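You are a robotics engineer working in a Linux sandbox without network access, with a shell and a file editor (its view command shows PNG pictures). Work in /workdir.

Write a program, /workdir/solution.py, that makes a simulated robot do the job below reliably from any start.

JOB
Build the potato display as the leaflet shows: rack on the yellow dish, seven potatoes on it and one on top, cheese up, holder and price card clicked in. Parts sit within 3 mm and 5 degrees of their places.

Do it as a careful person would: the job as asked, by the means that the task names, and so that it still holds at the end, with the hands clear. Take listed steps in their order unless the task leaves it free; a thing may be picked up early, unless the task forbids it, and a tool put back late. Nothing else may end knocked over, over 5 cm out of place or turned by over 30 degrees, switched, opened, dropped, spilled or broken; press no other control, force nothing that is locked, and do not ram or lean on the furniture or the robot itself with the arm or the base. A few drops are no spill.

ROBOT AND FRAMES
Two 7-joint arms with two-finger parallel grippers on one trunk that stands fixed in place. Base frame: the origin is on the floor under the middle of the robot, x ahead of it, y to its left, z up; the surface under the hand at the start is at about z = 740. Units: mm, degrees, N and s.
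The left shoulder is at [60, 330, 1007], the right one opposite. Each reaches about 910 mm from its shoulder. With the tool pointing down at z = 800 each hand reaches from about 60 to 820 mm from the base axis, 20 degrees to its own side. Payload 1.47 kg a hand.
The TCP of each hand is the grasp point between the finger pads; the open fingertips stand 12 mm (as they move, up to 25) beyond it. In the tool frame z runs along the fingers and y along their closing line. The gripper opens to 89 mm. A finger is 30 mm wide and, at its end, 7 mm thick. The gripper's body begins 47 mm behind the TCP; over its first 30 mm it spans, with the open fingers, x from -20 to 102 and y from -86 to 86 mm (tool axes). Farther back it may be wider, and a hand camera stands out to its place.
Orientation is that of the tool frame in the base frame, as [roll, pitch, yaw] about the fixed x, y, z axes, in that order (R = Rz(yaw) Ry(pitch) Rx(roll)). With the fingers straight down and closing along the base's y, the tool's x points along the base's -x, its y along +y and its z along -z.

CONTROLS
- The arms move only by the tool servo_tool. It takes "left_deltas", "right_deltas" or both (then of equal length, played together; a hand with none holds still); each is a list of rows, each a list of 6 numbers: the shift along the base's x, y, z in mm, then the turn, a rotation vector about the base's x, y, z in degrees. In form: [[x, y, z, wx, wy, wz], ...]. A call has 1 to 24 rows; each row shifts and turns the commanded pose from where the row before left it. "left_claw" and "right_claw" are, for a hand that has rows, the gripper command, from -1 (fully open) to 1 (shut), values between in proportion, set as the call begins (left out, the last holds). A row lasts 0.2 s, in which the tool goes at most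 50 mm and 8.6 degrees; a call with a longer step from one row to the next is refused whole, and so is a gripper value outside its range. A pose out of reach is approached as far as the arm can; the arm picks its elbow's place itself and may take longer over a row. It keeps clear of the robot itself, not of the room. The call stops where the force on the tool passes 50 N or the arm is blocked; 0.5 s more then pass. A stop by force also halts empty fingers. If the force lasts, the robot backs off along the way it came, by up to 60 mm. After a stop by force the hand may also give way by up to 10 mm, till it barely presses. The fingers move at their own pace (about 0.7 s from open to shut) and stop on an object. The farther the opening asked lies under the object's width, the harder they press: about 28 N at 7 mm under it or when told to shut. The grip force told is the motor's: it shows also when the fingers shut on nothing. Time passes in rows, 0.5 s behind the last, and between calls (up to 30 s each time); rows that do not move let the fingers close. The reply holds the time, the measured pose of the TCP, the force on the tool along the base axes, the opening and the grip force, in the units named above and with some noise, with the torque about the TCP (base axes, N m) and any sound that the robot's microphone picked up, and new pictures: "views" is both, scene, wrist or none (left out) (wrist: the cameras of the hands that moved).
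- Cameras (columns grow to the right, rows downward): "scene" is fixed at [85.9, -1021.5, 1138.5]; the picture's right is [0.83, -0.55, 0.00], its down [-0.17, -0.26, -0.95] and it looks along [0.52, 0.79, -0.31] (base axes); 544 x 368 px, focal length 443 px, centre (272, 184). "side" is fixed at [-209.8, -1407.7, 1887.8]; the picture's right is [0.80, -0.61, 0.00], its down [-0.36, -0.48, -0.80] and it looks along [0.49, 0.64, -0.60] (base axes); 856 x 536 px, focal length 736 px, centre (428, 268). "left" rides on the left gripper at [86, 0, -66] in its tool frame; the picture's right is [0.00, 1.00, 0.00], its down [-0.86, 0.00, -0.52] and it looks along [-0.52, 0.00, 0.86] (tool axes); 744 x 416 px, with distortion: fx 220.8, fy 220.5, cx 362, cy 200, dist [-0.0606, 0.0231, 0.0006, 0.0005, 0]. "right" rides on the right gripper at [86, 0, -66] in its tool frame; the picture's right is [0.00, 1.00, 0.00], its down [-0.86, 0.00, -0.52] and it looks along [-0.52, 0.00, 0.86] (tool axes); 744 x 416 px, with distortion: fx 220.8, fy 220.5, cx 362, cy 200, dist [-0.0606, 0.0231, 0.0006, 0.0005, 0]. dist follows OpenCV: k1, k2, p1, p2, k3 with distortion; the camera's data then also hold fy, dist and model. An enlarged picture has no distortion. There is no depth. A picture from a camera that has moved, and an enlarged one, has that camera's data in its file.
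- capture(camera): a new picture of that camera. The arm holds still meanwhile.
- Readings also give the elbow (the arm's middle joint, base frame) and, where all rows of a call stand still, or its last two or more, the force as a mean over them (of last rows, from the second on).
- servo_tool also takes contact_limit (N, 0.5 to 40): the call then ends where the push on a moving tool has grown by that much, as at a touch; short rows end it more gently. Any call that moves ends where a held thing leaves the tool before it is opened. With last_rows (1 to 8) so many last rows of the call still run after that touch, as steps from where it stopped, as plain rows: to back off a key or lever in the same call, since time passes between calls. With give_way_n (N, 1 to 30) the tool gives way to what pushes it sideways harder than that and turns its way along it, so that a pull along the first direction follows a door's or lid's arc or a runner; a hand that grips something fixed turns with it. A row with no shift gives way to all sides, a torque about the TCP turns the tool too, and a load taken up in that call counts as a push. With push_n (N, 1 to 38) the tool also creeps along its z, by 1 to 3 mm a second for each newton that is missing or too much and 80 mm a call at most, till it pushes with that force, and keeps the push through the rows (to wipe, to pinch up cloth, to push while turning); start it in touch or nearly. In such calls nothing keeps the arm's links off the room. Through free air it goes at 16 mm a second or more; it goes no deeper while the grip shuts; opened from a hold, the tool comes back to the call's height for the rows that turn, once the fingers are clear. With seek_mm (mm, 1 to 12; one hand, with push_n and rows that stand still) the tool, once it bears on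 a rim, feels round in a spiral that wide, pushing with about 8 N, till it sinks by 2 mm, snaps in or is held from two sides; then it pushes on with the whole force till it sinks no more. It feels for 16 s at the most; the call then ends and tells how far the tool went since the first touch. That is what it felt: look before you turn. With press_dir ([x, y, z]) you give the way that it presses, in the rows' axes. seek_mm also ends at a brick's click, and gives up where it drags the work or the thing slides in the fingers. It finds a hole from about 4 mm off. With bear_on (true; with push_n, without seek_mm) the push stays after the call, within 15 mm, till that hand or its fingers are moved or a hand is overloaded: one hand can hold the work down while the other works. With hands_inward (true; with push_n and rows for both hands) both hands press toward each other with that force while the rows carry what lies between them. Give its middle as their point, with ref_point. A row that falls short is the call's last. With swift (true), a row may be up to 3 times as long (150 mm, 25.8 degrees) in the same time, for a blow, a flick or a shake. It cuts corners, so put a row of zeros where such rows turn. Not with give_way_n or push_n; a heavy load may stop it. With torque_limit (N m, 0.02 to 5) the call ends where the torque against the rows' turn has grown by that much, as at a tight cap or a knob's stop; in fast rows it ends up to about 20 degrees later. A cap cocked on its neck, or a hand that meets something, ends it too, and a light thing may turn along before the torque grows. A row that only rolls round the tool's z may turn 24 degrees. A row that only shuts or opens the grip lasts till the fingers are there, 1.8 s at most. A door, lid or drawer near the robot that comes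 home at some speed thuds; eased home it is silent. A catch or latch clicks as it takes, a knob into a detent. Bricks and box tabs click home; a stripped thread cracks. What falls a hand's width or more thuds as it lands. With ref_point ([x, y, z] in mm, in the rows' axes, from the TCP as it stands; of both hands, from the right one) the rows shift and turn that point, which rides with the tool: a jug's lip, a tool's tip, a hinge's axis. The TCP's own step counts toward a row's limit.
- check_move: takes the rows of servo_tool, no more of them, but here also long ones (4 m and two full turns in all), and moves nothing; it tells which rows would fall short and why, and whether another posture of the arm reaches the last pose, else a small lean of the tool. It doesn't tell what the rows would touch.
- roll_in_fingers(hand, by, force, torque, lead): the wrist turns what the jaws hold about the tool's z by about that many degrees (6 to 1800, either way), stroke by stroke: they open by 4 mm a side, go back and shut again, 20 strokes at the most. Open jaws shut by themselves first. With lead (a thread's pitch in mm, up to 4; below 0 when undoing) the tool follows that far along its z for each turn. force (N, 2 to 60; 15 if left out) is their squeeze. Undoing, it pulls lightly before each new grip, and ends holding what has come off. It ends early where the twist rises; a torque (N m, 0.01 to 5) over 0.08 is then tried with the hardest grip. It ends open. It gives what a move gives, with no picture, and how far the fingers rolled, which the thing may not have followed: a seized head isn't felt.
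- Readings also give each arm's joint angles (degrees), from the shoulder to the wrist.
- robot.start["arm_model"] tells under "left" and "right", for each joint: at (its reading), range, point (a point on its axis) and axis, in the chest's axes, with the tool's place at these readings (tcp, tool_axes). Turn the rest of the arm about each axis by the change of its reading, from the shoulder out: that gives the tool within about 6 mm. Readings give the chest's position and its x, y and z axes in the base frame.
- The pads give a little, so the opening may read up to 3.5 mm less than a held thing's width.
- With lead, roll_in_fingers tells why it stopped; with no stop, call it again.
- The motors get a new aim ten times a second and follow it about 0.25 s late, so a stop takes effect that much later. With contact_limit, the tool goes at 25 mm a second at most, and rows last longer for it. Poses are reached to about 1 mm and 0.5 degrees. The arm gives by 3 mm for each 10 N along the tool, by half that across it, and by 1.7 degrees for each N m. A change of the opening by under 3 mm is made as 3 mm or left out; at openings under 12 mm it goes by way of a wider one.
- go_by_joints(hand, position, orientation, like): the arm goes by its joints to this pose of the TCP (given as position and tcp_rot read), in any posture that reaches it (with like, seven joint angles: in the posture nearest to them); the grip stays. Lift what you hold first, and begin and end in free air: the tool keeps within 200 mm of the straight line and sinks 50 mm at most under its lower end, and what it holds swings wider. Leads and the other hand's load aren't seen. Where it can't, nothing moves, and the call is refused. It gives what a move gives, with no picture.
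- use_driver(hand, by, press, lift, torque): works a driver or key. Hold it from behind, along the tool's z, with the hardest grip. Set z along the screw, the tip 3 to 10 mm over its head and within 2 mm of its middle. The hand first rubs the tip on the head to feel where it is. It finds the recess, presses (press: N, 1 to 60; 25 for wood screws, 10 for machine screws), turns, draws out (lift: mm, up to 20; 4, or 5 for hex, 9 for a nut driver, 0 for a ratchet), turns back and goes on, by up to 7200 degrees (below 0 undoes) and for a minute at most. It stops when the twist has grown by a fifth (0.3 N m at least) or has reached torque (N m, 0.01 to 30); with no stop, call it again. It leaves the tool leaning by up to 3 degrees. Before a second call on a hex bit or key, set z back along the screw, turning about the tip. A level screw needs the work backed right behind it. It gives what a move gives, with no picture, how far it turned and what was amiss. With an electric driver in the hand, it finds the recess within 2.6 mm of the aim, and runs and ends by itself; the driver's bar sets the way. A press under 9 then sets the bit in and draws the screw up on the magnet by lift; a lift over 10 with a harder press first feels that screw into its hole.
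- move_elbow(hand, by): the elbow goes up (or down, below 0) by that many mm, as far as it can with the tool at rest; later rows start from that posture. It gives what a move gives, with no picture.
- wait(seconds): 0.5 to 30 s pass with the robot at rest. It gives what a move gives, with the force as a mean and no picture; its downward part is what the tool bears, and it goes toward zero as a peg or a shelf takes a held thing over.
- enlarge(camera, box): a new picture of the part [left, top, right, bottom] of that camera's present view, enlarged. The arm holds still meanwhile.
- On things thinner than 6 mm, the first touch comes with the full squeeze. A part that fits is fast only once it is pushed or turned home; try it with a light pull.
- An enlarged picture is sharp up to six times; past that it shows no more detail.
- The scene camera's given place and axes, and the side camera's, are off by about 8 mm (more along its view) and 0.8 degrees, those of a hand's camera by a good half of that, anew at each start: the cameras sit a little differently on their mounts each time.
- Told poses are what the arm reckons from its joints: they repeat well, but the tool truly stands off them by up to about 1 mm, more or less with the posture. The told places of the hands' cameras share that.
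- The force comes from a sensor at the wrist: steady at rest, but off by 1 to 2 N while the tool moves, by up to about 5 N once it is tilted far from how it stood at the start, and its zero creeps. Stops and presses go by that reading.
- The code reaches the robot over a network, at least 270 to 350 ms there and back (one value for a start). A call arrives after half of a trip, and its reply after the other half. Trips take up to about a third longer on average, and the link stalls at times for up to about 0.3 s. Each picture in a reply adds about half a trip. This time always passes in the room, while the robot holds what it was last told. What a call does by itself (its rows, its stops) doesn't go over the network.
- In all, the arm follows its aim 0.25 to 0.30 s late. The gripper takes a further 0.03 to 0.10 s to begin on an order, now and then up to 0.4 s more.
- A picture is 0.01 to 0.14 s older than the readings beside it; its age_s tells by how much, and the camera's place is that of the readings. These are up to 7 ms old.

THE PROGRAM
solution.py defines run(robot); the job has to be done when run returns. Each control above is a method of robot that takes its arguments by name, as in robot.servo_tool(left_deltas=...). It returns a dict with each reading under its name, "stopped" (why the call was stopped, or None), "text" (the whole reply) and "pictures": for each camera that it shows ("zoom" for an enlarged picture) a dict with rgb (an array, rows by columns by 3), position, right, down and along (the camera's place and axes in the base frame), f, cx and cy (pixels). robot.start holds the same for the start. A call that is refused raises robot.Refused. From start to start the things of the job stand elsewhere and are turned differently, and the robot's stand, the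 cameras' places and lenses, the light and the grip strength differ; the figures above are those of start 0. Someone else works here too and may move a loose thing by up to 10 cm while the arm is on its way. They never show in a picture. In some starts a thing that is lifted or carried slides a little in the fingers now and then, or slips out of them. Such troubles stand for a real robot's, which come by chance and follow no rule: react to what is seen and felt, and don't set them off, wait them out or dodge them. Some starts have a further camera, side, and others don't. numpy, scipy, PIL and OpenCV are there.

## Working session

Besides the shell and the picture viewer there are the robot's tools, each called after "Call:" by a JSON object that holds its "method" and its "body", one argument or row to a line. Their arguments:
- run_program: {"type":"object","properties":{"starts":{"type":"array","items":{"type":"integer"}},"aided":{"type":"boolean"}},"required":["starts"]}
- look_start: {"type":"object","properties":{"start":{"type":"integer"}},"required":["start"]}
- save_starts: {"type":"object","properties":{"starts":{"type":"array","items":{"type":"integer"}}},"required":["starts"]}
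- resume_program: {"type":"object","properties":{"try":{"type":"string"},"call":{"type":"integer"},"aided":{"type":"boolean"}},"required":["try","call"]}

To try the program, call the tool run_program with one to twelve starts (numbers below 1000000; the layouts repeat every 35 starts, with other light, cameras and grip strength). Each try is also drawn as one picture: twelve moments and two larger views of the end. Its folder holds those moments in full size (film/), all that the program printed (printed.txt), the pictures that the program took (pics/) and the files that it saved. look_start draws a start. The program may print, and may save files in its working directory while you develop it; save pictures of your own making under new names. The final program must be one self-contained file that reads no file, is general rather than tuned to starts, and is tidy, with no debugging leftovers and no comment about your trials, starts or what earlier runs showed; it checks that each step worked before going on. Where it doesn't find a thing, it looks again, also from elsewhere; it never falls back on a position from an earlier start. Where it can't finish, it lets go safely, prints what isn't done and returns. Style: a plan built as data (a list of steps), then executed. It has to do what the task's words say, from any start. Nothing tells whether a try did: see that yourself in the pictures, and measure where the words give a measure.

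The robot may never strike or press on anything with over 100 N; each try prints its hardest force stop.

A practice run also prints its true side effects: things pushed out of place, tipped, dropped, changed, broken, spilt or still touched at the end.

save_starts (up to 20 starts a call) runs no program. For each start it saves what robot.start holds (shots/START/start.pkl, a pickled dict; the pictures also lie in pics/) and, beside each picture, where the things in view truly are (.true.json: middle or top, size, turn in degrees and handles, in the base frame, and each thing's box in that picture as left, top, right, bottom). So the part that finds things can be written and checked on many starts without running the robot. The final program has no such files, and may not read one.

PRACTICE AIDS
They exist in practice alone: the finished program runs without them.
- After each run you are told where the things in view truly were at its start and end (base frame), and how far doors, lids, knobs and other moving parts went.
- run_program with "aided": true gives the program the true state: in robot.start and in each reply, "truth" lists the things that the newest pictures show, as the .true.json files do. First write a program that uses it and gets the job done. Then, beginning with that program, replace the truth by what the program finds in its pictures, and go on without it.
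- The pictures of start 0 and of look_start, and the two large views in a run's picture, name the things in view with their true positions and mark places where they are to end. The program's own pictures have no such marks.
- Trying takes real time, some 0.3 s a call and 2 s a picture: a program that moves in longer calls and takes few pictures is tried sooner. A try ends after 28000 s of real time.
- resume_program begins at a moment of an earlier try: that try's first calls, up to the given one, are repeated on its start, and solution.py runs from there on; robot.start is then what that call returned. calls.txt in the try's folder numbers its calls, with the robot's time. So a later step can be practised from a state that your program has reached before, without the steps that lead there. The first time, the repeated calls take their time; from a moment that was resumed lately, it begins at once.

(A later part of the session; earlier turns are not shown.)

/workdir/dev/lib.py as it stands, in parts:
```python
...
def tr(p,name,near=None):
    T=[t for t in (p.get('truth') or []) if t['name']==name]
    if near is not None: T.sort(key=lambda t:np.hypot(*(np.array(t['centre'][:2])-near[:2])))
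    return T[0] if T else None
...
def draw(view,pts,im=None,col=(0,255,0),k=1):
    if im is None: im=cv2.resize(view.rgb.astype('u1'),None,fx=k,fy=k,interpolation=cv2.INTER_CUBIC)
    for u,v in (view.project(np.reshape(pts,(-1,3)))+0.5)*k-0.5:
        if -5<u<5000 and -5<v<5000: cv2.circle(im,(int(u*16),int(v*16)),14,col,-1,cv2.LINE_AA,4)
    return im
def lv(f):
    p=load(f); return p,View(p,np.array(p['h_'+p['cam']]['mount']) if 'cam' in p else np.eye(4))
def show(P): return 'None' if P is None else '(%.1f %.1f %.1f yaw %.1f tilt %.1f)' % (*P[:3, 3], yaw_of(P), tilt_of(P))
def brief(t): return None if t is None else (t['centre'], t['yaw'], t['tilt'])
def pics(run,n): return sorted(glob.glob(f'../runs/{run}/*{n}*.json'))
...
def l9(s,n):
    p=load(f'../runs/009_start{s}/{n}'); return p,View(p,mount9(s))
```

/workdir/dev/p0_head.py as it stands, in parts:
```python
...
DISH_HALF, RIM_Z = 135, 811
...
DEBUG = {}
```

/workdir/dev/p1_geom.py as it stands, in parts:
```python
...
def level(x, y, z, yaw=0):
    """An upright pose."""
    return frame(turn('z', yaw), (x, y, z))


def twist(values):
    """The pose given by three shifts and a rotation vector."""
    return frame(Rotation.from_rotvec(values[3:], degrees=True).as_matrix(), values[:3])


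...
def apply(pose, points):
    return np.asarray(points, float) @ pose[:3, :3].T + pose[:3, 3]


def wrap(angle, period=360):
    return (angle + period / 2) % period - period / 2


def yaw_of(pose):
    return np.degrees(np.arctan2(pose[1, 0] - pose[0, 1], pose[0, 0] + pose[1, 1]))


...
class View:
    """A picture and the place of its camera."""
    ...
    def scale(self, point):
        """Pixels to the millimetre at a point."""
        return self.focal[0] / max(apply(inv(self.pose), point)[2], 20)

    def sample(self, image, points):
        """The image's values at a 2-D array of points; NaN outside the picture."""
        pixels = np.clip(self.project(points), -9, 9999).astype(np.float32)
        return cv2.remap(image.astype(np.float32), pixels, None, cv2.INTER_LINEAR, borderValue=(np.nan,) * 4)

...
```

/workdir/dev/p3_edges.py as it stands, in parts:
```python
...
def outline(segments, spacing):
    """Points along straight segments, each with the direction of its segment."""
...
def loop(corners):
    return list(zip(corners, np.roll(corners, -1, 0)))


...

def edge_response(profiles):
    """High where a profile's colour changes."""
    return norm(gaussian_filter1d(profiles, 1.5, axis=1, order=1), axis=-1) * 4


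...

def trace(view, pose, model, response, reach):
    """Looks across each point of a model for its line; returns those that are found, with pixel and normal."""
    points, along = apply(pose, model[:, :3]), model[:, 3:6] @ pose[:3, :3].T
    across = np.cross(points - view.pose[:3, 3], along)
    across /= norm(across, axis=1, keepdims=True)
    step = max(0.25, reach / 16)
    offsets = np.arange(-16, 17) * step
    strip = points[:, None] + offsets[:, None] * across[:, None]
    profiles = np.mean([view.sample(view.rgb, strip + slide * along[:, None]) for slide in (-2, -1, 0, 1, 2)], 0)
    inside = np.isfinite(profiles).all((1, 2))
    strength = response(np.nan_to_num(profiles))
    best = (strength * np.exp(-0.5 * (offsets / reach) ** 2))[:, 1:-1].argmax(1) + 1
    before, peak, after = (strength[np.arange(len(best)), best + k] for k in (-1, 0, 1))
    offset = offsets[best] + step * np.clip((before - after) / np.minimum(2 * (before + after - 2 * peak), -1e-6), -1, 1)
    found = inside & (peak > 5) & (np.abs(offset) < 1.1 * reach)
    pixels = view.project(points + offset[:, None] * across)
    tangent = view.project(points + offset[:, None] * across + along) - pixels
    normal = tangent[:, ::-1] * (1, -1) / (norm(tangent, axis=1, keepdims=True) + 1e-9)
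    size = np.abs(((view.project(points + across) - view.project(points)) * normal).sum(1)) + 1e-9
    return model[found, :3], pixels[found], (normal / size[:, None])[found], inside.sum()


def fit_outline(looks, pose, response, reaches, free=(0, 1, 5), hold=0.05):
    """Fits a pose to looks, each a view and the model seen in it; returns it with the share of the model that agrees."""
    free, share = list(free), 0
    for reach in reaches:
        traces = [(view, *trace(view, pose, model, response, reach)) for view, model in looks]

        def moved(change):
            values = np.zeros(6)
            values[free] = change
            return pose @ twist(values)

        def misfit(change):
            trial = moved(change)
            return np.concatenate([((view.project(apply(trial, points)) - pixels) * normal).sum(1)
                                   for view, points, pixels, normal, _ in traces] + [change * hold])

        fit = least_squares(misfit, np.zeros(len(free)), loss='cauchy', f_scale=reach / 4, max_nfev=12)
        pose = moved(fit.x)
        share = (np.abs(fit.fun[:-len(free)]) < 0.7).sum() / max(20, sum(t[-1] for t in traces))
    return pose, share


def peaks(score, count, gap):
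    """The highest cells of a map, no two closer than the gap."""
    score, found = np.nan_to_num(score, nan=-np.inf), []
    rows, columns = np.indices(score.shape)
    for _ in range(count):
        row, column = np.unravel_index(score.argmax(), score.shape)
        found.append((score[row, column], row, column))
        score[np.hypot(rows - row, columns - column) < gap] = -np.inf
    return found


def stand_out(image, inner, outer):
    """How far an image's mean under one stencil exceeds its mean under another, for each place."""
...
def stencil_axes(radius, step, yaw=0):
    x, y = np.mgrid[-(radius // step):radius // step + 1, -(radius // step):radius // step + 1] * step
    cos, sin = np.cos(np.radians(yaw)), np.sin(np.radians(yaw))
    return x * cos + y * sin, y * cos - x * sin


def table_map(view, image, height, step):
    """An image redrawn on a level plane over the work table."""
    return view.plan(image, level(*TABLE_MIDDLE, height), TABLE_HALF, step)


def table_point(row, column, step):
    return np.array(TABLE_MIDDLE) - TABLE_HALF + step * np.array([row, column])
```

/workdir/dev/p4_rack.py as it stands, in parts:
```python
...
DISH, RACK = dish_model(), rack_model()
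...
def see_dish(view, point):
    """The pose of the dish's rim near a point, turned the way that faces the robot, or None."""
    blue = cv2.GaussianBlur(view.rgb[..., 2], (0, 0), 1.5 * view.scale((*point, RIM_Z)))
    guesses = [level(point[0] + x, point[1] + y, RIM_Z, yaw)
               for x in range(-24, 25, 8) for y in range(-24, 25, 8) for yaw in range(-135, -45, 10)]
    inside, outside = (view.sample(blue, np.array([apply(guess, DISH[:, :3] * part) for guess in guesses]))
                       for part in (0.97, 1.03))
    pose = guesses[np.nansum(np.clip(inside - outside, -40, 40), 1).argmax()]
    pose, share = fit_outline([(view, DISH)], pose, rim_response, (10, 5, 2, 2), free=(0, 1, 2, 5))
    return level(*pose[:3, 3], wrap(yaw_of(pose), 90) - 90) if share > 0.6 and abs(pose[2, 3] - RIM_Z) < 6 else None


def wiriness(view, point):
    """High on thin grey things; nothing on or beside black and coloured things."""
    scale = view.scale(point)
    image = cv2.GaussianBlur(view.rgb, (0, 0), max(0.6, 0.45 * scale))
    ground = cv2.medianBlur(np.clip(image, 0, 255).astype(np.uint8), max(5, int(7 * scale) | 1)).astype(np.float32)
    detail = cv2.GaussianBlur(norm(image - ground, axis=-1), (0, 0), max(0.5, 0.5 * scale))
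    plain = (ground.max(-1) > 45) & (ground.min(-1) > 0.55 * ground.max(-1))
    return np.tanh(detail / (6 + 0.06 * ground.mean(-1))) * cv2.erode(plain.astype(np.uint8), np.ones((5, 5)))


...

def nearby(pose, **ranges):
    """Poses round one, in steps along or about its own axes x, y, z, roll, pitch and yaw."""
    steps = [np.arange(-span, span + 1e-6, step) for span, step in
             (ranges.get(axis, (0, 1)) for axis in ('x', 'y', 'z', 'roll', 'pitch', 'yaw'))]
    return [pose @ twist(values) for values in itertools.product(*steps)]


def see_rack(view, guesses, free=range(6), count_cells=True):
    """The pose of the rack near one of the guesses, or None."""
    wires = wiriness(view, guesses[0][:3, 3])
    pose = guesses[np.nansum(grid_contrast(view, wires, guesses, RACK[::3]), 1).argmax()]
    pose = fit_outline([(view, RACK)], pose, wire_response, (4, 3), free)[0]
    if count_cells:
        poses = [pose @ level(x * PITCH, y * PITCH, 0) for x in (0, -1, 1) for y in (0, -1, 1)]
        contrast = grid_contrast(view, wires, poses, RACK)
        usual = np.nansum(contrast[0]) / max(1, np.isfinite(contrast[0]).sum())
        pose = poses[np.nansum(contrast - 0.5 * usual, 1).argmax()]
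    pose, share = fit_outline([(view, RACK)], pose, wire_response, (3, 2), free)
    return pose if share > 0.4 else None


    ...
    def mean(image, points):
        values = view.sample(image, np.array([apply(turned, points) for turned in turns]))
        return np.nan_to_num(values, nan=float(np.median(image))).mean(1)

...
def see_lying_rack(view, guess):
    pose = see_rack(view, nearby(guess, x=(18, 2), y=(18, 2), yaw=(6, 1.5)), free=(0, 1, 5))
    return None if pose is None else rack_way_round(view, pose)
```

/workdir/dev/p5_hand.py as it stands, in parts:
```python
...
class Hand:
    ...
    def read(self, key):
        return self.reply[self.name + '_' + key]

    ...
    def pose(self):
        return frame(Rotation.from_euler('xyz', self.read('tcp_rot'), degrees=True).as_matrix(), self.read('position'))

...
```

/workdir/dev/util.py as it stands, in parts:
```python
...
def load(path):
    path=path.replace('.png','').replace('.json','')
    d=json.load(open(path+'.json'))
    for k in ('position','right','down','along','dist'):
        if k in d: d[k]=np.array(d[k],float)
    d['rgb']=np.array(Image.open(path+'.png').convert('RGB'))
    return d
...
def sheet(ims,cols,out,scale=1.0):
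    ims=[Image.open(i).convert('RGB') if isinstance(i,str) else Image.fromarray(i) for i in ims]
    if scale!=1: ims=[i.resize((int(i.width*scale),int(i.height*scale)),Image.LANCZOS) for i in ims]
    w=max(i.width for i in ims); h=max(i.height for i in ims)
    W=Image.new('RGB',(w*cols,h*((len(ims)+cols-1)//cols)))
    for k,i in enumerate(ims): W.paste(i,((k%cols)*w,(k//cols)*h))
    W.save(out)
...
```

View /workdir/runs/010_start2/002_lookout_lw.png

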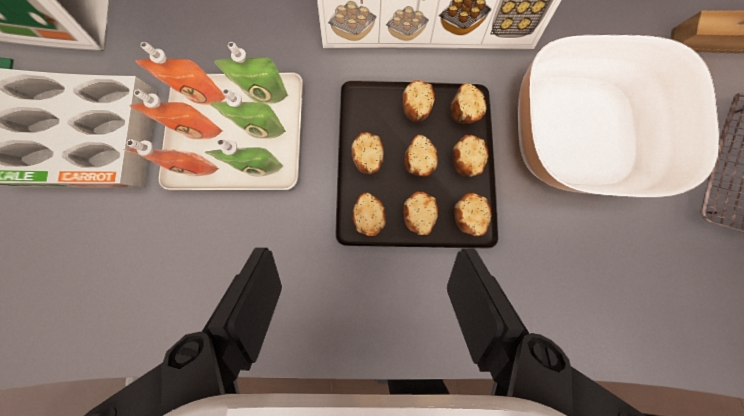

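View /workdir/runs/010_start2/001_survey_rw.png

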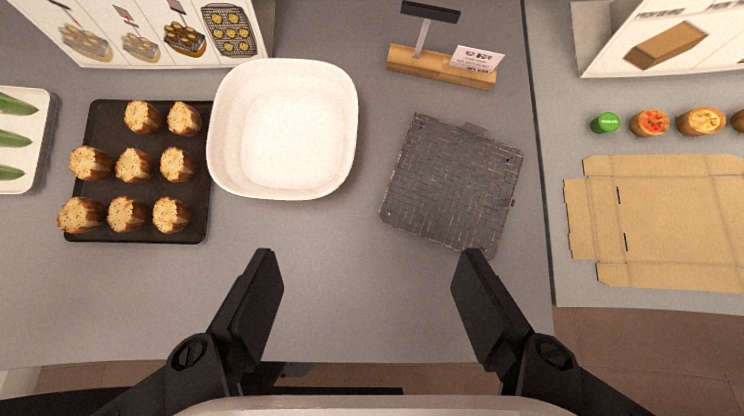

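```bash
cd /workdir/dev; cat > p4_sign.py <<'EOF'


# ---------------------------------------------------------------- seeing the block, the holder and the card

def silhouette(box, eye, spacing=4):
    """The outline of a box (lowest and highest corner) as seen from a point; the box lies on the same side all round."""
    box, edges = np.array(box, float), []
    for axis, side in itertools.product(range(3), (0, 1)):
        if (eye[axis] - box[side, axis]) * (2 * side - 1) > 0:
            corners = [np.roll((side, u, v), axis) for u, v in ((0, 0), (1, 0), (1, 1), (0, 1))][::2 * side - 1]
            edges += loop(np.array([box[corner, range(3)] for corner in corners]))
    pairs = [(tuple(a), tuple(b)) for a, b in edges]
    return outline([(a, b) for a, b in pairs if (b, a) not in pairs], spacing)


def hidden(points, box, eye):
    """Which points lie behind a box as seen from a point."""
    with np.errstate(divide='ignore'):
        cuts = (np.array(box, float)[:, None] - eye) / (points[:, :3] - eye)
    enter, leave = cuts.min(0).max(1), cuts.max(0).min(1)
    return (enter < leave) & (enter < 1)


def eye_in(view, pose):
    return apply(inv(pose), view.pose[:3, 3])


def block_model(view, pose):
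    return silhouette(BLOCK, eye_in(view, pose), 6)


def holder_model(view, pose, lowest):
    """The bar's outline, and that of the stem above a height, which runs the other way as the stem is the lighter."""
    eye = eye_in(view, pose)
    bar, stem = silhouette(BAR, eye), silhouette(STEM, eye, 3)
    stem = stem[(stem[:, 2] >= lowest) & (stem[:, 2] < STEM[1][2] - 2) & ~hidden(stem, BAR, eye)]
    return np.r_[bar * (1, 1, 1, -1, -1, -1), stem]


def card_model(view, pose, lowest):
    edges = silhouette(CARD, eye_in(view, pose), 3)
    return edges[edges[:, 2] >= lowest]


def woodiness(view):
    red, _, blue = np.moveaxis(view.rgb, -1, 0)
    return 200 * (red - blue) / (red + blue + 30)


def best_outline(view, image, guesses, model, gap):
    """The guess at which the image drops most across the model's outline."""
    points = np.array([apply(guess, model[:, :3]) for guess in guesses])
    across = np.cross(points - view.pose[:3, 3], np.array([model[:, 3:] @ guess[:3, :3].T for guess in guesses]))
    across *= gap / norm(across, axis=-1, keepdims=True)
    image = cv2.GaussianBlur(image, (0, 0), max(0.6, 0.5 * gap * view.scale(guesses[0][:3, 3])))
    drop = view.sample(image, points - across) - view.sample(image, points + across)
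    return guesses[np.nansum(np.clip(drop, -30, 30), 1).argmax()]
EOF
cat >> p0_head.py <<'EOF'
BLOCK = (-115, -22, -28), (115, 22, 0)
BAR = (-48.5, -4.5, 115), (48.5, 4.5, 131)
STEM = (-6, -1.5, 0), (6, 1.5, 115)
CARD = (-45, -1, 0), (45, 1, 70)
EOF
cat > t_sign.py <<'EOF'
from lib import *
ims=[]
for s in (2,7,15):
    for n in ('021','022'):
        p,v=lv(pics(f'010_start{s}',n)[0])
        b=tr(p,'slotted block');h=tr(p,'card holder');c=tr(p,'cheese potato price card')
        B=level(*b['centre'][:2],768,b['yaw']);H=level(*h['centre'][:2],746,h['yaw']);C=level(*c['centre'][:2],746,c['yaw'])
        im=None
        for P,M in ((B,block_model(v,B)),(H,holder_model(v,H,24)),(C,card_model(v,C,24))):
            im=draw(v,apply(P,M[:,:3]),im,k=2)
            X=apply(P,M[:,:3]); a=np.cross(X-v.pose[:3,3],M[:,3:]@P[:3,:3].T); a/=norm(a,axis=1,keepdims=True)
            im=draw(v,(X+2*a)[::4],im,(255,0,0),k=2)
        ims.append(im[:,200:1300])
sheet(ims[:4],2,'../pics/a.png',0.8)
EOF
python3 t_sign.py
```

```text
(no output)
```

View /workdir/pics/a.png

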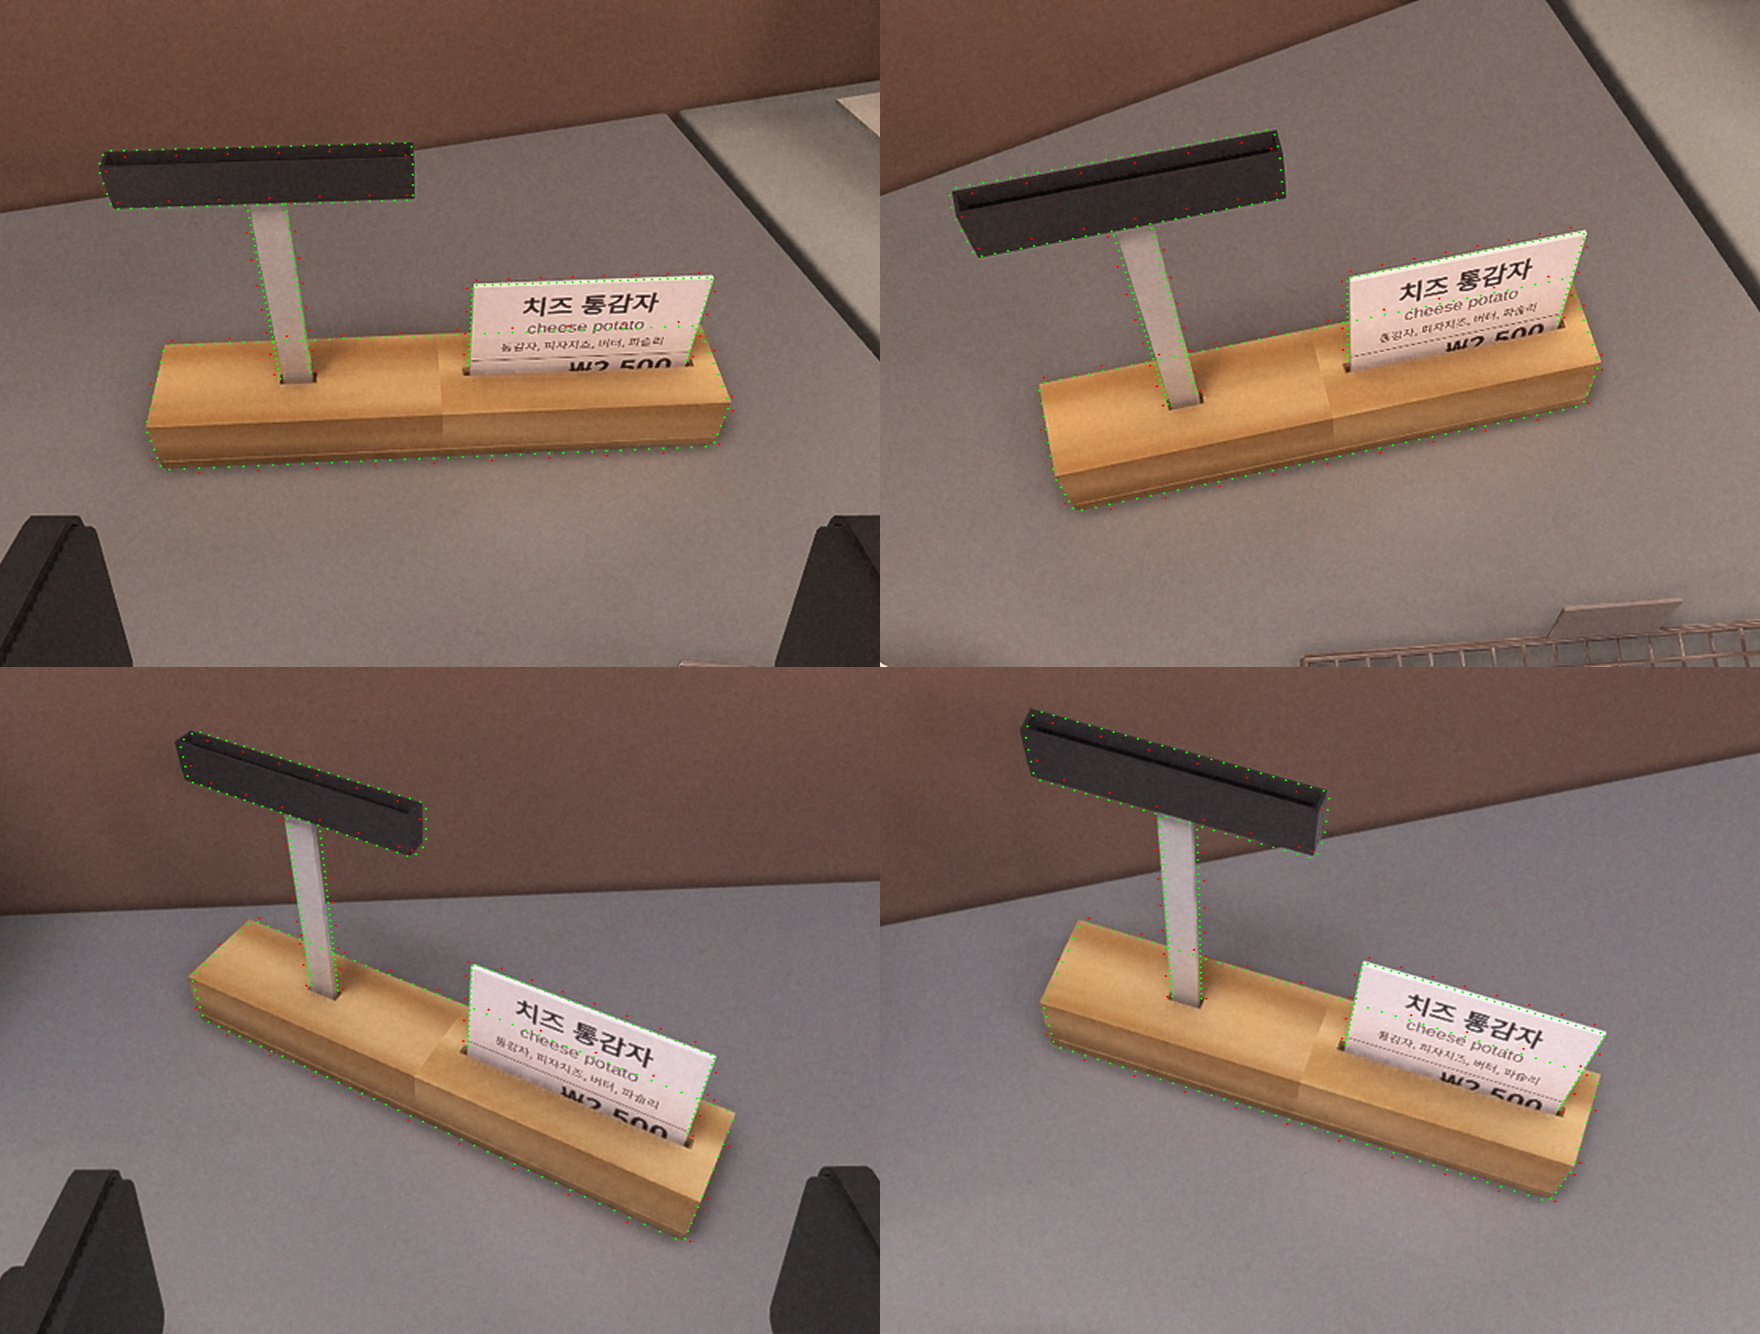

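```bash
cd /workdir/dev; python3 - <<'EOF'
import re
s=open('p3_edges.py').read()
a=s.index('def edge_response'); b=s.index('def trace(')
s=s[:a]+'''def whiteness(rgb):
    return 100 * np.log(rgb[..., 2] + 20)


def woodiness(rgb):
    return 200 * (rgb[..., 0] - rgb[..., 2]) / (rgb[..., 0] + rgb[..., 2] + 30)


'''+s[b:]
a=s.index('def peaks(')
s=s[:a]+'''def see_outline(looks, guesses, quality, free, gap=2, least=0.5):
    """The pose near one of the guesses at which a quality of the pictures drops across the models' outlines, or None."""
    score = 0
    for view, model in looks:
        points = np.array([apply(guess, model[:, :3]) for guess in guesses])
        across = np.cross(points - view.pose[:3, 3], np.array([model[:, 3:] @ guess[:3, :3].T for guess in guesses]))
        across *= gap / norm(across, axis=-1, keepdims=True)
        image = cv2.GaussianBlur(quality(view.rgb), (0, 0), max(0.6, 0.5 * gap * view.scale(points[0].mean(0))))
        score += np.nansum(np.clip(view.sample(image, points - across) - view.sample(image, points + across), -25, 25), 1)

    def drop(profiles):
        return -4 * gaussian_filter1d(quality(profiles), 1.5, axis=1, order=1)

    pose, share = fit_outline(looks, guesses[score.argmax()], drop, (2 * gap, max(gap, 2), 2, 2), free)
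    DEBUG['share'] = share
    return pose if share > least else None


def nearby(pose, **ranges):
    """Poses round one, in steps along or about its own axes; each range is a span and a step."""
    steps = [np.arange(-span, span + 1e-6, step) for span, step in (ranges.get(axis, (0, 1)) for axis in AXES)]
    return [pose @ twist(values) for values in itertools.product(*steps)]


'''+s[a:]
s=s.replace("def fit_outline(looks, pose, response, reaches, free=(0, 1, 5), hold=0.05):","def fit_outline(looks, pose, response, reaches, free):")
s=s.replace("free, share = list(free), 0","free, share = [AXES.index(axis) for axis in free], 0").replace("[change * hold]","[change * 0.05]")
open('p3_edges.py','w').write(s)

s=open('p4_rack.py').read()
a=s.index("    blue = cv2.GaussianBlur(view.rgb[..., 2], (0, 0), 1.5 * view.scale((*point, RIM_Z)))"); b=s.index('def wiriness')
s=s[:a]+'''    guesses = nearby(level(*point, RIM_Z, -90), x=(24, 8), y=(24, 8), yaw=(45, 10))
    pose = see_outline([(view, DISH)], guesses, whiteness, ('x', 'y', 'z', 'yaw'), gap=4, least=0.55)
    if pose is None or abs(pose[2, 3] - RIM_Z) > 6:
        return None
    return level(*pose[:3, 3], wrap(yaw_of(pose), 90) - 90)


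'''+s[b:]
a=s.index('def nearby('); b=s.index('def see_rack(')
s=s[:a]+s[b:]
s=s.replace("free=range(6)","free=AXES").replace("free=(0, 1, 5)","free=FLAT")
s=s.replace("    pose, share = fit_outline([(view, RACK)], pose, wire_response, (3, 2), free)\n","    pose, share = fit_outline([(view, RACK)], pose, wire_response, (3, 2), free)\n    DEBUG['share'] = share\n")
open('p4_rack.py','w').write(s)

s=open('p4_sign.py').read()
a=s.index('def woodiness')
s=s[:a]+'''def spot_block(view):
    """Rough poses of wooden bars of the block's size, likeliest first."""
    wood, yaws = np.clip(table_map(view, woodiness(view.rgb), BLOCK_Z - 8, 4), 0, 70), range(-174, 1, 6)
    scores = []
    for yaw in yaws:
        x, y = np.abs(stencil_axes(160, 4, yaw))
        inner = (x < 110) & (y < 18)
        scores.append(np.nan_to_num(stand_out(wood, inner, (x < 150) & (y < 56) & ((x > 124) | (y > 36))), nan=-1))
    return [level(*table_point(row, column, 4), BLOCK_Z, yaws[np.argmax(scores, 0)[row, column]])
            for value, row, column in peaks(np.max(scores, 0), 3, 30) if value > 12]


def see_block(view, guess):
    guesses = nearby(guess, x=(28, 4), y=(28, 4), yaw=(12, 3))
    return see_outline([(view, block_model(view, guess))], guesses, woodiness, FLAT, gap=3, least=0.4)


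def see_standing(view, guess, model):
    """The pose of the holder or the card as it stands in the block, or None."""
    guesses = nearby(guess, x=(6, 1.5), y=(6, 1.5), yaw=(8, 4))
    return see_outline([(view, model(view, guess, 26))], guesses, whiteness, FLAT)
'''
open('p4_sign.py','w').write(s)
EOF
cat >> p0_head.py <<'EOF'
BLOCK_Z = 768
AXES = ('x', 'y', 'z', 'roll', 'pitch', 'yaw')
FLAT = ('x', 'y', 'yaw')
EOF
cat > t_sign.py <<'EOF'
from lib import *
for s in (2,7,15):
    p,v=lv(pics(f'010_start{s}','survey')[0]); v=View(p,np.array(load(pics(f'010_start{s}','dish')[0])['h_right']['mount']))
    G=spot_block(v); print([show(g) for g in G])
    for n in ('021','022'):
        p,v=lv(pics(f'010_start{s}',n)[0])
        b=tr(p,'slotted block');h=tr(p,'card holder');c=tr(p,'cheese potato price card')
        t=time.time();B=see_block(v,G[0]); print(show(B),brief(b),DEBUG['share'],time.time()-t)
        H=see_standing(v,B@level(-57.5,0,-22),holder_model); print('  ',show(H),brief(h),DEBUG['share'])
        C=see_standing(v,B@level(57.5,0,-22),card_model); print('  ',show(C),brief(c),DEBUG['share'])
    for f in pics(f'010_start{s}','dish'):
        p,v=lv(f); d=tr(p,'square yellow dish'); print('dish',show(see_dish(v,np.array(d['centre'][:2])+[15,-12])),brief(d),DEBUG['share'])
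for s in range(1,13):
    p,v=l9(s,'survey'); b=tr(p,'slotted block'); print(s,[show(g) for g in spot_block(v)],brief(b))
for s in range(1,13):
    for n in ('rack_over','rack_on','pot0_c','pot2_c'):
        try: p,v=l9(s,n)
        except Exception: continue
        d=tr(p,'square yellow dish'); k=tr(p,'potato rack')
        if n.startswith('rack'): print(s,n,show(see_dish(v,np.array(d['centre'][:2]))),brief(d),'%.2f'%DEBUG['share'])
        else:
            t=time.time(); K=see_rack(v,nearby(level(*k['centre'][:2],815,k['yaw'])@level(2,-1,0),x=(4,2),y=(4,2)));print(s,n,show(K),brief(k),'%.2f'%DEBUG['share'],'%.2f'%(time.time()-t))
EOF
python3 t_sign.py
```

```text
['(840.0 -540.0 768.0 yaw -108.0 tilt 0.0)', '(520.0 96.0 768.0 yaw -90.0 tilt 0.0)', '(728.0 68.0 768.0 yaw -90.0 tilt 0.0)']
(847.2 -544.1 768.0 yaw -101.9 tilt 0.0) ([846.0, -544.0, 754.0], -102.0, 0) 0.72 0.09497928619384766
   (857.1 -487.6 746.0 yaw -101.6 tilt 0.0) ([857.0, -487.0, 811.0], -102.0, 1) 0.9913793103448276
   (835.0 -601.0 746.0 yaw -102.1 tilt 0.0) ([834.0, -600.0, 781.0], -102.0, 0) 1.0
(846.5 -544.5 768.0 yaw -102.0 tilt 0.0) ([846.0, -544.0, 754.0], -102.0, 0) 0.72 0.08768272399902344
   (856.3 -487.8 746.0 yaw -101.8 tilt 0.0) ([857.0, -487.0, 811.0], -102.0, 1) 1.0
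   (834.2 -601.1 746.0 yaw -101.9 tilt 0.0) ([834.0, -600.0, 781.0], -102.0, 0) 1.0
dish (683.8 -232.3 810.9 yaw -93.5 tilt 0.0) ([684.0, -232.0, 776.0], -93.0, 0) 0.975
dish (683.7 -232.2 810.8 yaw -93.4 tilt 0.0) ([684.0, -232.0, 776.0], -93.0, 0) 0.9904761904761905
['(864.0 -360.0 768.0 yaw -126.0 tilt 0.0)', '(516.0 196.0 768.0 yaw -90.0 tilt 0.0)', '(724.0 144.0 768.0 yaw -90.0 tilt 0.0)']
(871.1 -368.6 768.0 yaw -122.8 tilt 0.0) ([871.0, -368.0, 754.0], -123.0, 0) 0.69 0.0856168270111084
   (901.5 -318.0 746.0 yaw -122.8 tilt 0.0) ([901.0, -319.0, 811.0], -123.0, 1) 0.991304347826087
   (839.9 -416.1 746.0 yaw -122.5 tilt 0.0) ([840.0, -416.0, 781.0], -123.0, 0) 1.0
(871.9 -368.8 768.0 yaw -122.8 tilt 0.0) ([871.0, -368.0, 754.0], -123.0, 0) 0.7 0.0852653980255127
   (902.1 -318.4 746.0 yaw -122.7 tilt 0.0) ([901.0, -319.0, 811.0], -123.0, 1) 0.9304347826086956
   (840.8 -416.5 746.0 yaw -122.8 tilt 0.0) ([840.0, -416.0, 781.0], -123.0, 0) 1.0
dish (626.0 -148.1 811.8 yaw -88.5 tilt 0.0) ([626.0, -149.0, 776.0], -88.0, 0) 0.9333333333333333
dish (625.8 -148.0 812.1 yaw -88.4 tilt 0.0) ([626.0, -149.0, 776.0], -88.0, 0) 1.0
['(892.0 -436.0 768.0 yaw -120.0 tilt 0.0)', '(724.0 100.0 768.0 yaw -90.0 tilt 0.0)', '(512.0 152.0 768.0 yaw -90.0 tilt 0.0)']
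(899.1 -441.5 768.0 yaw -115.9 tilt 0.0) ([899.0, -442.0, 754.0], -116.0, 0) 0.71 0.08457303047180176
   (922.3 -388.4 746.0 yaw -115.9 tilt 0.0) ([923.0, -389.0, 811.0], -116.0, 1) 0.9652173913043478
   (873.6 -492.6 746.0 yaw -115.8 tilt 0.0) ([874.0, -493.0, 781.0], -116.0, 0) 1.0
(900.1 -441.5 768.0 yaw -116.0 tilt 0.0) ([899.0, -442.0, 754.0], -116.0, 0) 0.72 0.09200811386108398
   (923.7 -388.1 746.0 yaw -115.9 tilt 0.0) ([923.0, -389.0, 811.0], -116.0, 1) 0.9565217391304348
   (874.7 -492.6 746.0 yaw -116.0 tilt 0.0) ([874.0, -493.0, 781.0], -116.0, 0) 1.0
dish (623.1 -202.8 811.3 yaw -87.9 tilt 0.0) ([623.0, -203.0, 776.0], -88.0, 0) 0.9583333333333334
dish (622.6 -203.0 811.6 yaw -87.9 tilt 0.0) ([623.0, -203.0, 776.0], -88.0, 0) 1.0
1 ['(836.0 -412.0 768.0 yaw -72.0 tilt 0.0)', '(892.0 88.0 768.0 yaw -138.0 tilt 0.0)', '(736.0 112.0 768.0 yaw -90.0 tilt 0.0)'] None
2 ['(832.0 -536.0 768.0 yaw -108.0 tilt 0.0)', '(724.0 36.0 768.0 yaw -90.0 tilt 0.0)', '(524.0 96.0 768.0 yaw -90.0 tilt 0.0)'] None
3 ['(856.0 -464.0 768.0 yaw -108.0 tilt 0.0)', '(484.0 164.0 768.0 yaw -90.0 tilt 0.0)', '(888.0 -348.0 768.0 yaw -108.0 tilt 0.0)'] None
4 ['(820.0 -408.0 768.0 yaw -90.0 tilt 0.0)', '(708.0 116.0 768.0 yaw -90.0 tilt 0.0)', '(500.0 152.0 768.0 yaw -90.0 tilt 0.0)'] None
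5 ['(820.0 -468.0 768.0 yaw -72.0 tilt 0.0)', '(448.0 196.0 768.0 yaw -96.0 tilt 0.0)', '(660.0 152.0 768.0 yaw -96.0 tilt 0.0)'] None
6 ['(864.0 -440.0 768.0 yaw -84.0 tilt 0.0)', '(732.0 132.0 768.0 yaw -90.0 tilt 0.0)', '(520.0 188.0 768.0 yaw -90.0 tilt 0.0)'] None
7 ['(864.0 -364.0 768.0 yaw -126.0 tilt 0.0)', '(908.0 96.0 768.0 yaw -144.0 tilt 0.0)', '(720.0 140.0 768.0 yaw -90.0 tilt 0.0)'] None
8 ['(772.0 -544.0 768.0 yaw -102.0 tilt 0.0)', '(420.0 120.0 768.0 yaw -84.0 tilt 0.0)', '(636.0 84.0 768.0 yaw -90.0 tilt 0.0)'] None
9 ['(756.0 -472.0 768.0 yaw -72.0 tilt 0.0)', '(724.0 172.0 768.0 yaw -90.0 tilt 0.0)', '(892.0 212.0 768.0 yaw -138.0 tilt 0.0)'] None
10 ['(832.0 -448.0 768.0 yaw -114.0 tilt 0.0)', '(888.0 100.0 768.0 yaw -138.0 tilt 0.0)', '(892.0 -344.0 768.0 yaw -126.0 tilt 0.0)'] None
11 ['(844.0 -436.0 768.0 yaw -66.0 tilt 0.0)', '(712.0 164.0 768.0 yaw -90.0 tilt 0.0)', '(500.0 220.0 768.0 yaw -90.0 tilt 0.0)'] None
12 ['(760.0 -376.0 768.0 yaw -84.0 tilt 0.0)', '(896.0 156.0 768.0 yaw -132.0 tilt 0.0)', '(728.0 120.0 768.0 yaw -90.0 tilt 0.0)'] None
1 rack_over (597.1 -163.6 812.2 yaw -86.9 tilt 0.0) ([597.0, -164.0, 776.0], -87.0, 0) 0.57
1 rack_on (596.9 -163.8 812.0 yaw -87.1 tilt 0.0) ([597.0, -164.0, 776.0], -87.0, 0) 0.81
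1 pot0_c (597.7 -149.9 815.9 yaw -87.0 tilt 0.3) ([598.0, -163.0, 820.0], -87.0, 0) 0.79 0.15
2 rack_over (683.1 -232.2 812.1 yaw -93.4 tilt 0.0) ([684.0, -232.0, 776.0], -93.0, 0) 0.78
2 rack_on (681.8 -231.8 810.0 yaw -93.4 tilt 0.0) ([684.0, -232.0, 776.0], -93.0, 0) 0.82
2 pot0_c (686.2 -219.4 814.0 yaw -93.2 tilt 0.7) ([685.0, -231.0, 820.0], -93.0, 0) 0.90 0.14
2 pot2_c (673.9 -218.8 813.5 yaw -93.1 tilt 0.6) ([685.0, -231.0, 820.0], -93.0, 0) 0.79 0.15
3 rack_over (628.0 -175.8 810.8 yaw -91.1 tilt 0.0) ([627.0, -176.0, 776.0], -91.0, 0) 0.69
3 rack_on (627.9 -175.7 811.6 yaw -91.1 tilt 0.0) ([627.0, -176.0, 776.0], -91.0, 0) 0.75
3 pot0_c (627.7 -160.4 815.4 yaw -91.5 tilt 0.4) ([627.0, -174.0, 820.0], -91.0, 0) 0.81 0.15
3 pot2_c (615.6 -160.8 815.8 yaw -91.4 tilt 0.4) ([627.0, -174.0, 820.0], -91.0, 0) 0.70 0.16
4 rack_over (589.4 -198.3 811.3 yaw -87.3 tilt 0.0) ([589.0, -199.0, 776.0], -87.0, 0) 0.60
4 rack_on (587.9 -198.2 809.9 yaw -87.3 tilt 0.0) ([589.0, -199.0, 776.0], -87.0, 0) 0.76
4 pot0_c (588.3 -184.6 813.6 yaw -87.3 tilt 0.4) ([589.0, -197.0, 820.0], -87.0, 0) 0.81 0.15
4 pot2_c (576.1 -185.6 813.5 yaw -87.2 tilt 0.6) ([589.0, -197.0, 820.0], -87.0, 0) 0.69 0.15
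5 rack_over (606.8 -158.7 810.4 yaw -84.4 tilt 0.0) ([607.0, -158.0, 776.0], -85.0, 0) 0.64
5 rack_on (605.9 -156.9 811.2 yaw -84.7 tilt 0.0) ([607.0, -158.0, 776.0], -85.0, 0) 0.78
5 pot0_c (604.3 -144.8 815.4 yaw -84.7 tilt 0.5) ([606.0, -157.0, 820.0], -85.0, 0) 0.79 0.14
5 pot2_c (591.7 -145.8 815.5 yaw -84.6 tilt 0.5) ([606.0, -157.0, 820.0], -85.0, 0) 0.76 0.14
6 rack_over (555.7 -167.6 812.7 yaw -110.0 tilt 0.0) ([555.0, -167.0, 776.0], 70.0, 0) 0.77
6 rack_on (552.5 -173.2 812.2 yaw -110.0 tilt 0.0) ([552.0, -173.0, 776.0], 70.0, 0) 0.88
6 pot0_c None ([570.0, -487.0, 765.0], -91.0, 0) 0.24 0.15
7 rack_over None ([626.0, -149.0, 776.0], -88.0, 0) 0.35
7 rack_on (625.9 -149.9 813.1 yaw -88.3 tilt 0.0) ([626.0, -149.0, 776.0], -88.0, 0) 0.82
7 pot0_c (624.6 -135.7 816.6 yaw -87.8 tilt 0.4) ([626.0, -149.0, 820.0], -88.0, 0) 0.84 0.14
8 rack_over None ([598.0, -212.0, 776.0], -90.0, 0) 0.36
8 rack_on (595.8 -210.3 810.0 yaw -89.9 tilt 0.0) ([598.0, -212.0, 776.0], -90.0, 0) 0.78
8 pot0_c (596.9 -200.4 814.9 yaw -90.0 tilt 0.8) ([597.0, -212.0, 820.0], -90.0, 0) 0.81 0.14
8 pot2_c (584.7 -199.9 814.1 yaw -90.0 tilt 0.9) ([597.0, -212.0, 820.0], -90.0, 0) 0.70 0.16
9 rack_over (635.6 -115.4 813.0 yaw -90.9 tilt 0.0) ([635.0, -116.0, 776.0], -91.0, 0) 0.72
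9 rack_on (633.5 -115.4 811.2 yaw -90.9 tilt 0.0) ([635.0, -116.0, 776.0], -91.0, 0) 0.80
9 pot0_c (636.2 -102.4 815.4 yaw -91.3 tilt 0.2) ([636.0, -116.0, 820.0], -91.0, 0) 0.80 0.15
10 rack_over None ([636.0, -175.0, 776.0], -92.0, 0) 0.36
10 rack_on None ([636.0, -175.0, 776.0], -92.0, 0) 0.29
10 pot0_c (640.7 -161.3 818.9 yaw -92.1 tilt 0.6) ([641.0, -175.0, 820.0], -92.0, 0) 0.81 0.15
10 pot2_c (628.4 -160.7 818.7 yaw -92.0 tilt 0.7) ([641.0, -175.0, 820.0], -92.0, 0) 0.70 0.16
11 rack_over (578.2 -114.1 810.1 yaw -84.8 tilt 0.0) ([579.0, -114.0, 776.0], -85.0, 0) 0.64
11 rack_on (578.9 -114.0 809.8 yaw -84.9 tilt 0.0) ([579.0, -114.0, 776.0], -85.0, 0) 0.79
11 pot0_c (578.1 -103.3 814.2 yaw -84.7 tilt 0.3) ([579.0, -115.0, 820.0], -85.0, 0) 0.75 0.14
12 rack_over None ([469.0, -177.0, 776.0], 8.0, 0) 0.51
12 rack_on (468.7 -174.4 813.7 yaw -81.5 tilt 0.0) ([469.0, -177.0, 776.0], 8.0, 0) 0.78
12 pot0_c (466.2 -162.7 819.3 yaw -82.1 tilt 1.3) ([469.0, -177.0, 820.0], -82.0, 0) 0.76 0.15
12 pot2_c (454.2 -164.4 818.4 yaw -82.0 tilt 1.4) ([469.0, -177.0, 820.0], -82.0, 0) 0.74 0.15
```

```bash
cd /workdir/dev; python3 - <<'EOF'
s=open('p3_edges.py').read()
s=s.replace('''def whiteness(rgb):
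    return 100 * np.log(rgb[..., 2] + 20)
''','''def whiteness(rgb):
    return rgb[..., 2]


def lightness(rgb):
    return 100 * np.log(rgb[..., 2] + 20)
''')
open('p3_edges.py','w').write(s)
s=open('p4_sign.py').read().replace('whiteness','lightness'); open('p4_sign.py','w').write(s)
EOF
cat > t4.py <<'EOF'
from lib import *
ims=[]
for s in range(1,13):
    for n in ('dish_z','rack_over','rack_on'):
        p,v=l9(s,n)
        d=tr(p,'square yellow dish')
        D=see_dish(v,np.array(d['centre'][:2]));print(s,n,show(D),brief(d),'%.2f'%DEBUG['share'])
        if DEBUG['share']<0.55: ims.append(draw(v,apply(level(*d['centre'][:2],811,d['yaw']),DISH[:,:3])))
if ims: sheet(ims,2,'../pics/a.png')
EOF
python3 t4.py
```

```text
1 dish_z (596.9 -163.6 811.7 yaw -87.1 tilt 0.0) ([597.0, -164.0, 776.0], -87.0, 0) 0.97
1 rack_over None ([597.0, -164.0, 776.0], -87.0, 0) 0.53
1 rack_on (596.9 -163.8 811.8 yaw -87.1 tilt 0.0) ([597.0, -164.0, 776.0], -87.0, 0) 0.82
2 dish_z (681.8 -231.6 809.8 yaw -93.4 tilt 0.0) ([684.0, -232.0, 776.0], -93.0, 0) 0.99
2 rack_over (683.1 -232.1 812.0 yaw -93.3 tilt 0.0) ([684.0, -232.0, 776.0], -93.0, 0) 0.75
2 rack_on (681.8 -231.8 809.8 yaw -93.4 tilt 0.0) ([684.0, -232.0, 776.0], -93.0, 0) 0.82
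3 dish_z (628.3 -175.4 811.5 yaw -91.1 tilt 0.0) ([627.0, -176.0, 776.0], -91.0, 0) 0.97
3 rack_over (628.0 -175.8 810.6 yaw -91.1 tilt 0.0) ([627.0, -176.0, 776.0], -91.0, 0) 0.68
3 rack_on (627.9 -175.7 811.4 yaw -91.1 tilt 0.0) ([627.0, -176.0, 776.0], -91.0, 0) 0.75
4 dish_z (588.0 -198.2 810.1 yaw -87.3 tilt 0.0) ([589.0, -199.0, 776.0], -87.0, 0) 1.00
4 rack_over (589.2 -198.3 811.0 yaw -87.2 tilt 0.0) ([589.0, -199.0, 776.0], -87.0, 0) 0.63
4 rack_on (587.9 -198.2 809.7 yaw -87.3 tilt 0.0) ([589.0, -199.0, 776.0], -87.0, 0) 0.74
5 dish_z (605.8 -156.7 810.9 yaw -84.8 tilt 0.0) ([607.0, -158.0, 776.0], -85.0, 0) 0.99
5 rack_over (606.6 -158.6 810.3 yaw -84.6 tilt 0.0) ([607.0, -158.0, 776.0], -85.0, 0) 0.61
5 rack_on (605.9 -156.9 810.9 yaw -84.8 tilt 0.0) ([607.0, -158.0, 776.0], -85.0, 0) 0.78
6 dish_z (555.0 -167.5 812.0 yaw -110.0 tilt 0.0) ([555.0, -167.0, 776.0], 70.0, 0) 1.00
6 rack_over (555.7 -167.5 812.6 yaw -109.9 tilt 0.0) ([555.0, -167.0, 776.0], 70.0, 0) 0.73
6 rack_on (552.5 -173.2 812.0 yaw -110.0 tilt 0.0) ([552.0, -173.0, 776.0], 70.0, 0) 0.88
7 dish_z (625.9 -149.7 813.1 yaw -88.3 tilt 0.0) ([626.0, -149.0, 776.0], -88.0, 0) 0.94
7 rack_over None ([626.0, -149.0, 776.0], -88.0, 0) 0.42
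7 rack_on (625.9 -149.9 812.9 yaw -88.3 tilt 0.0) ([626.0, -149.0, 776.0], -88.0, 0) 0.79
8 dish_z (595.7 -210.3 809.9 yaw -89.8 tilt 0.0) ([598.0, -212.0, 776.0], -90.0, 0) 0.97
8 rack_over None ([598.0, -212.0, 776.0], -90.0, 0) 0.36
8 rack_on (595.8 -210.3 809.8 yaw -89.9 tilt 0.0) ([598.0, -212.0, 776.0], -90.0, 0) 0.77
9 dish_z (633.7 -115.3 811.1 yaw -90.9 tilt 0.0) ([635.0, -116.0, 776.0], -91.0, 0) 0.95
9 rack_over (635.5 -115.3 812.9 yaw -90.8 tilt 0.0) ([635.0, -116.0, 776.0], -91.0, 0) 0.72
9 rack_on (633.5 -115.4 811.1 yaw -90.8 tilt 0.0) ([635.0, -116.0, 776.0], -91.0, 0) 0.80
10 dish_z (636.2 -174.8 813.9 yaw -91.9 tilt 0.0) ([636.0, -175.0, 776.0], -92.0, 0) 1.00
10 rack_over None ([636.0, -175.0, 776.0], -92.0, 0) 0.32
10 rack_on (636.6 -175.1 814.0 yaw -92.0 tilt 0.0) ([636.0, -175.0, 776.0], -92.0, 0) 0.78
11 dish_z (579.1 -114.1 809.8 yaw -84.9 tilt 0.0) ([579.0, -114.0, 776.0], -85.0, 0) 0.99
11 rack_over (577.7 -114.2 809.7 yaw -84.9 tilt 0.0) ([579.0, -114.0, 776.0], -85.0, 0) 0.68
11 rack_on (578.9 -114.0 809.7 yaw -84.9 tilt 0.0) ([579.0, -114.0, 776.0], -85.0, 0) 0.79
12 dish_z (468.5 -174.5 813.5 yaw -81.4 tilt 0.0) ([469.0, -177.0, 776.0], 8.0, 0) 1.00
12 rack_over None ([469.0, -177.0, 776.0], 8.0, 0) 0.53
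12 rack_on (468.7 -174.4 813.5 yaw -81.5 tilt 0.0) ([469.0, -177.0, 776.0], 8.0, 0) 0.78
```

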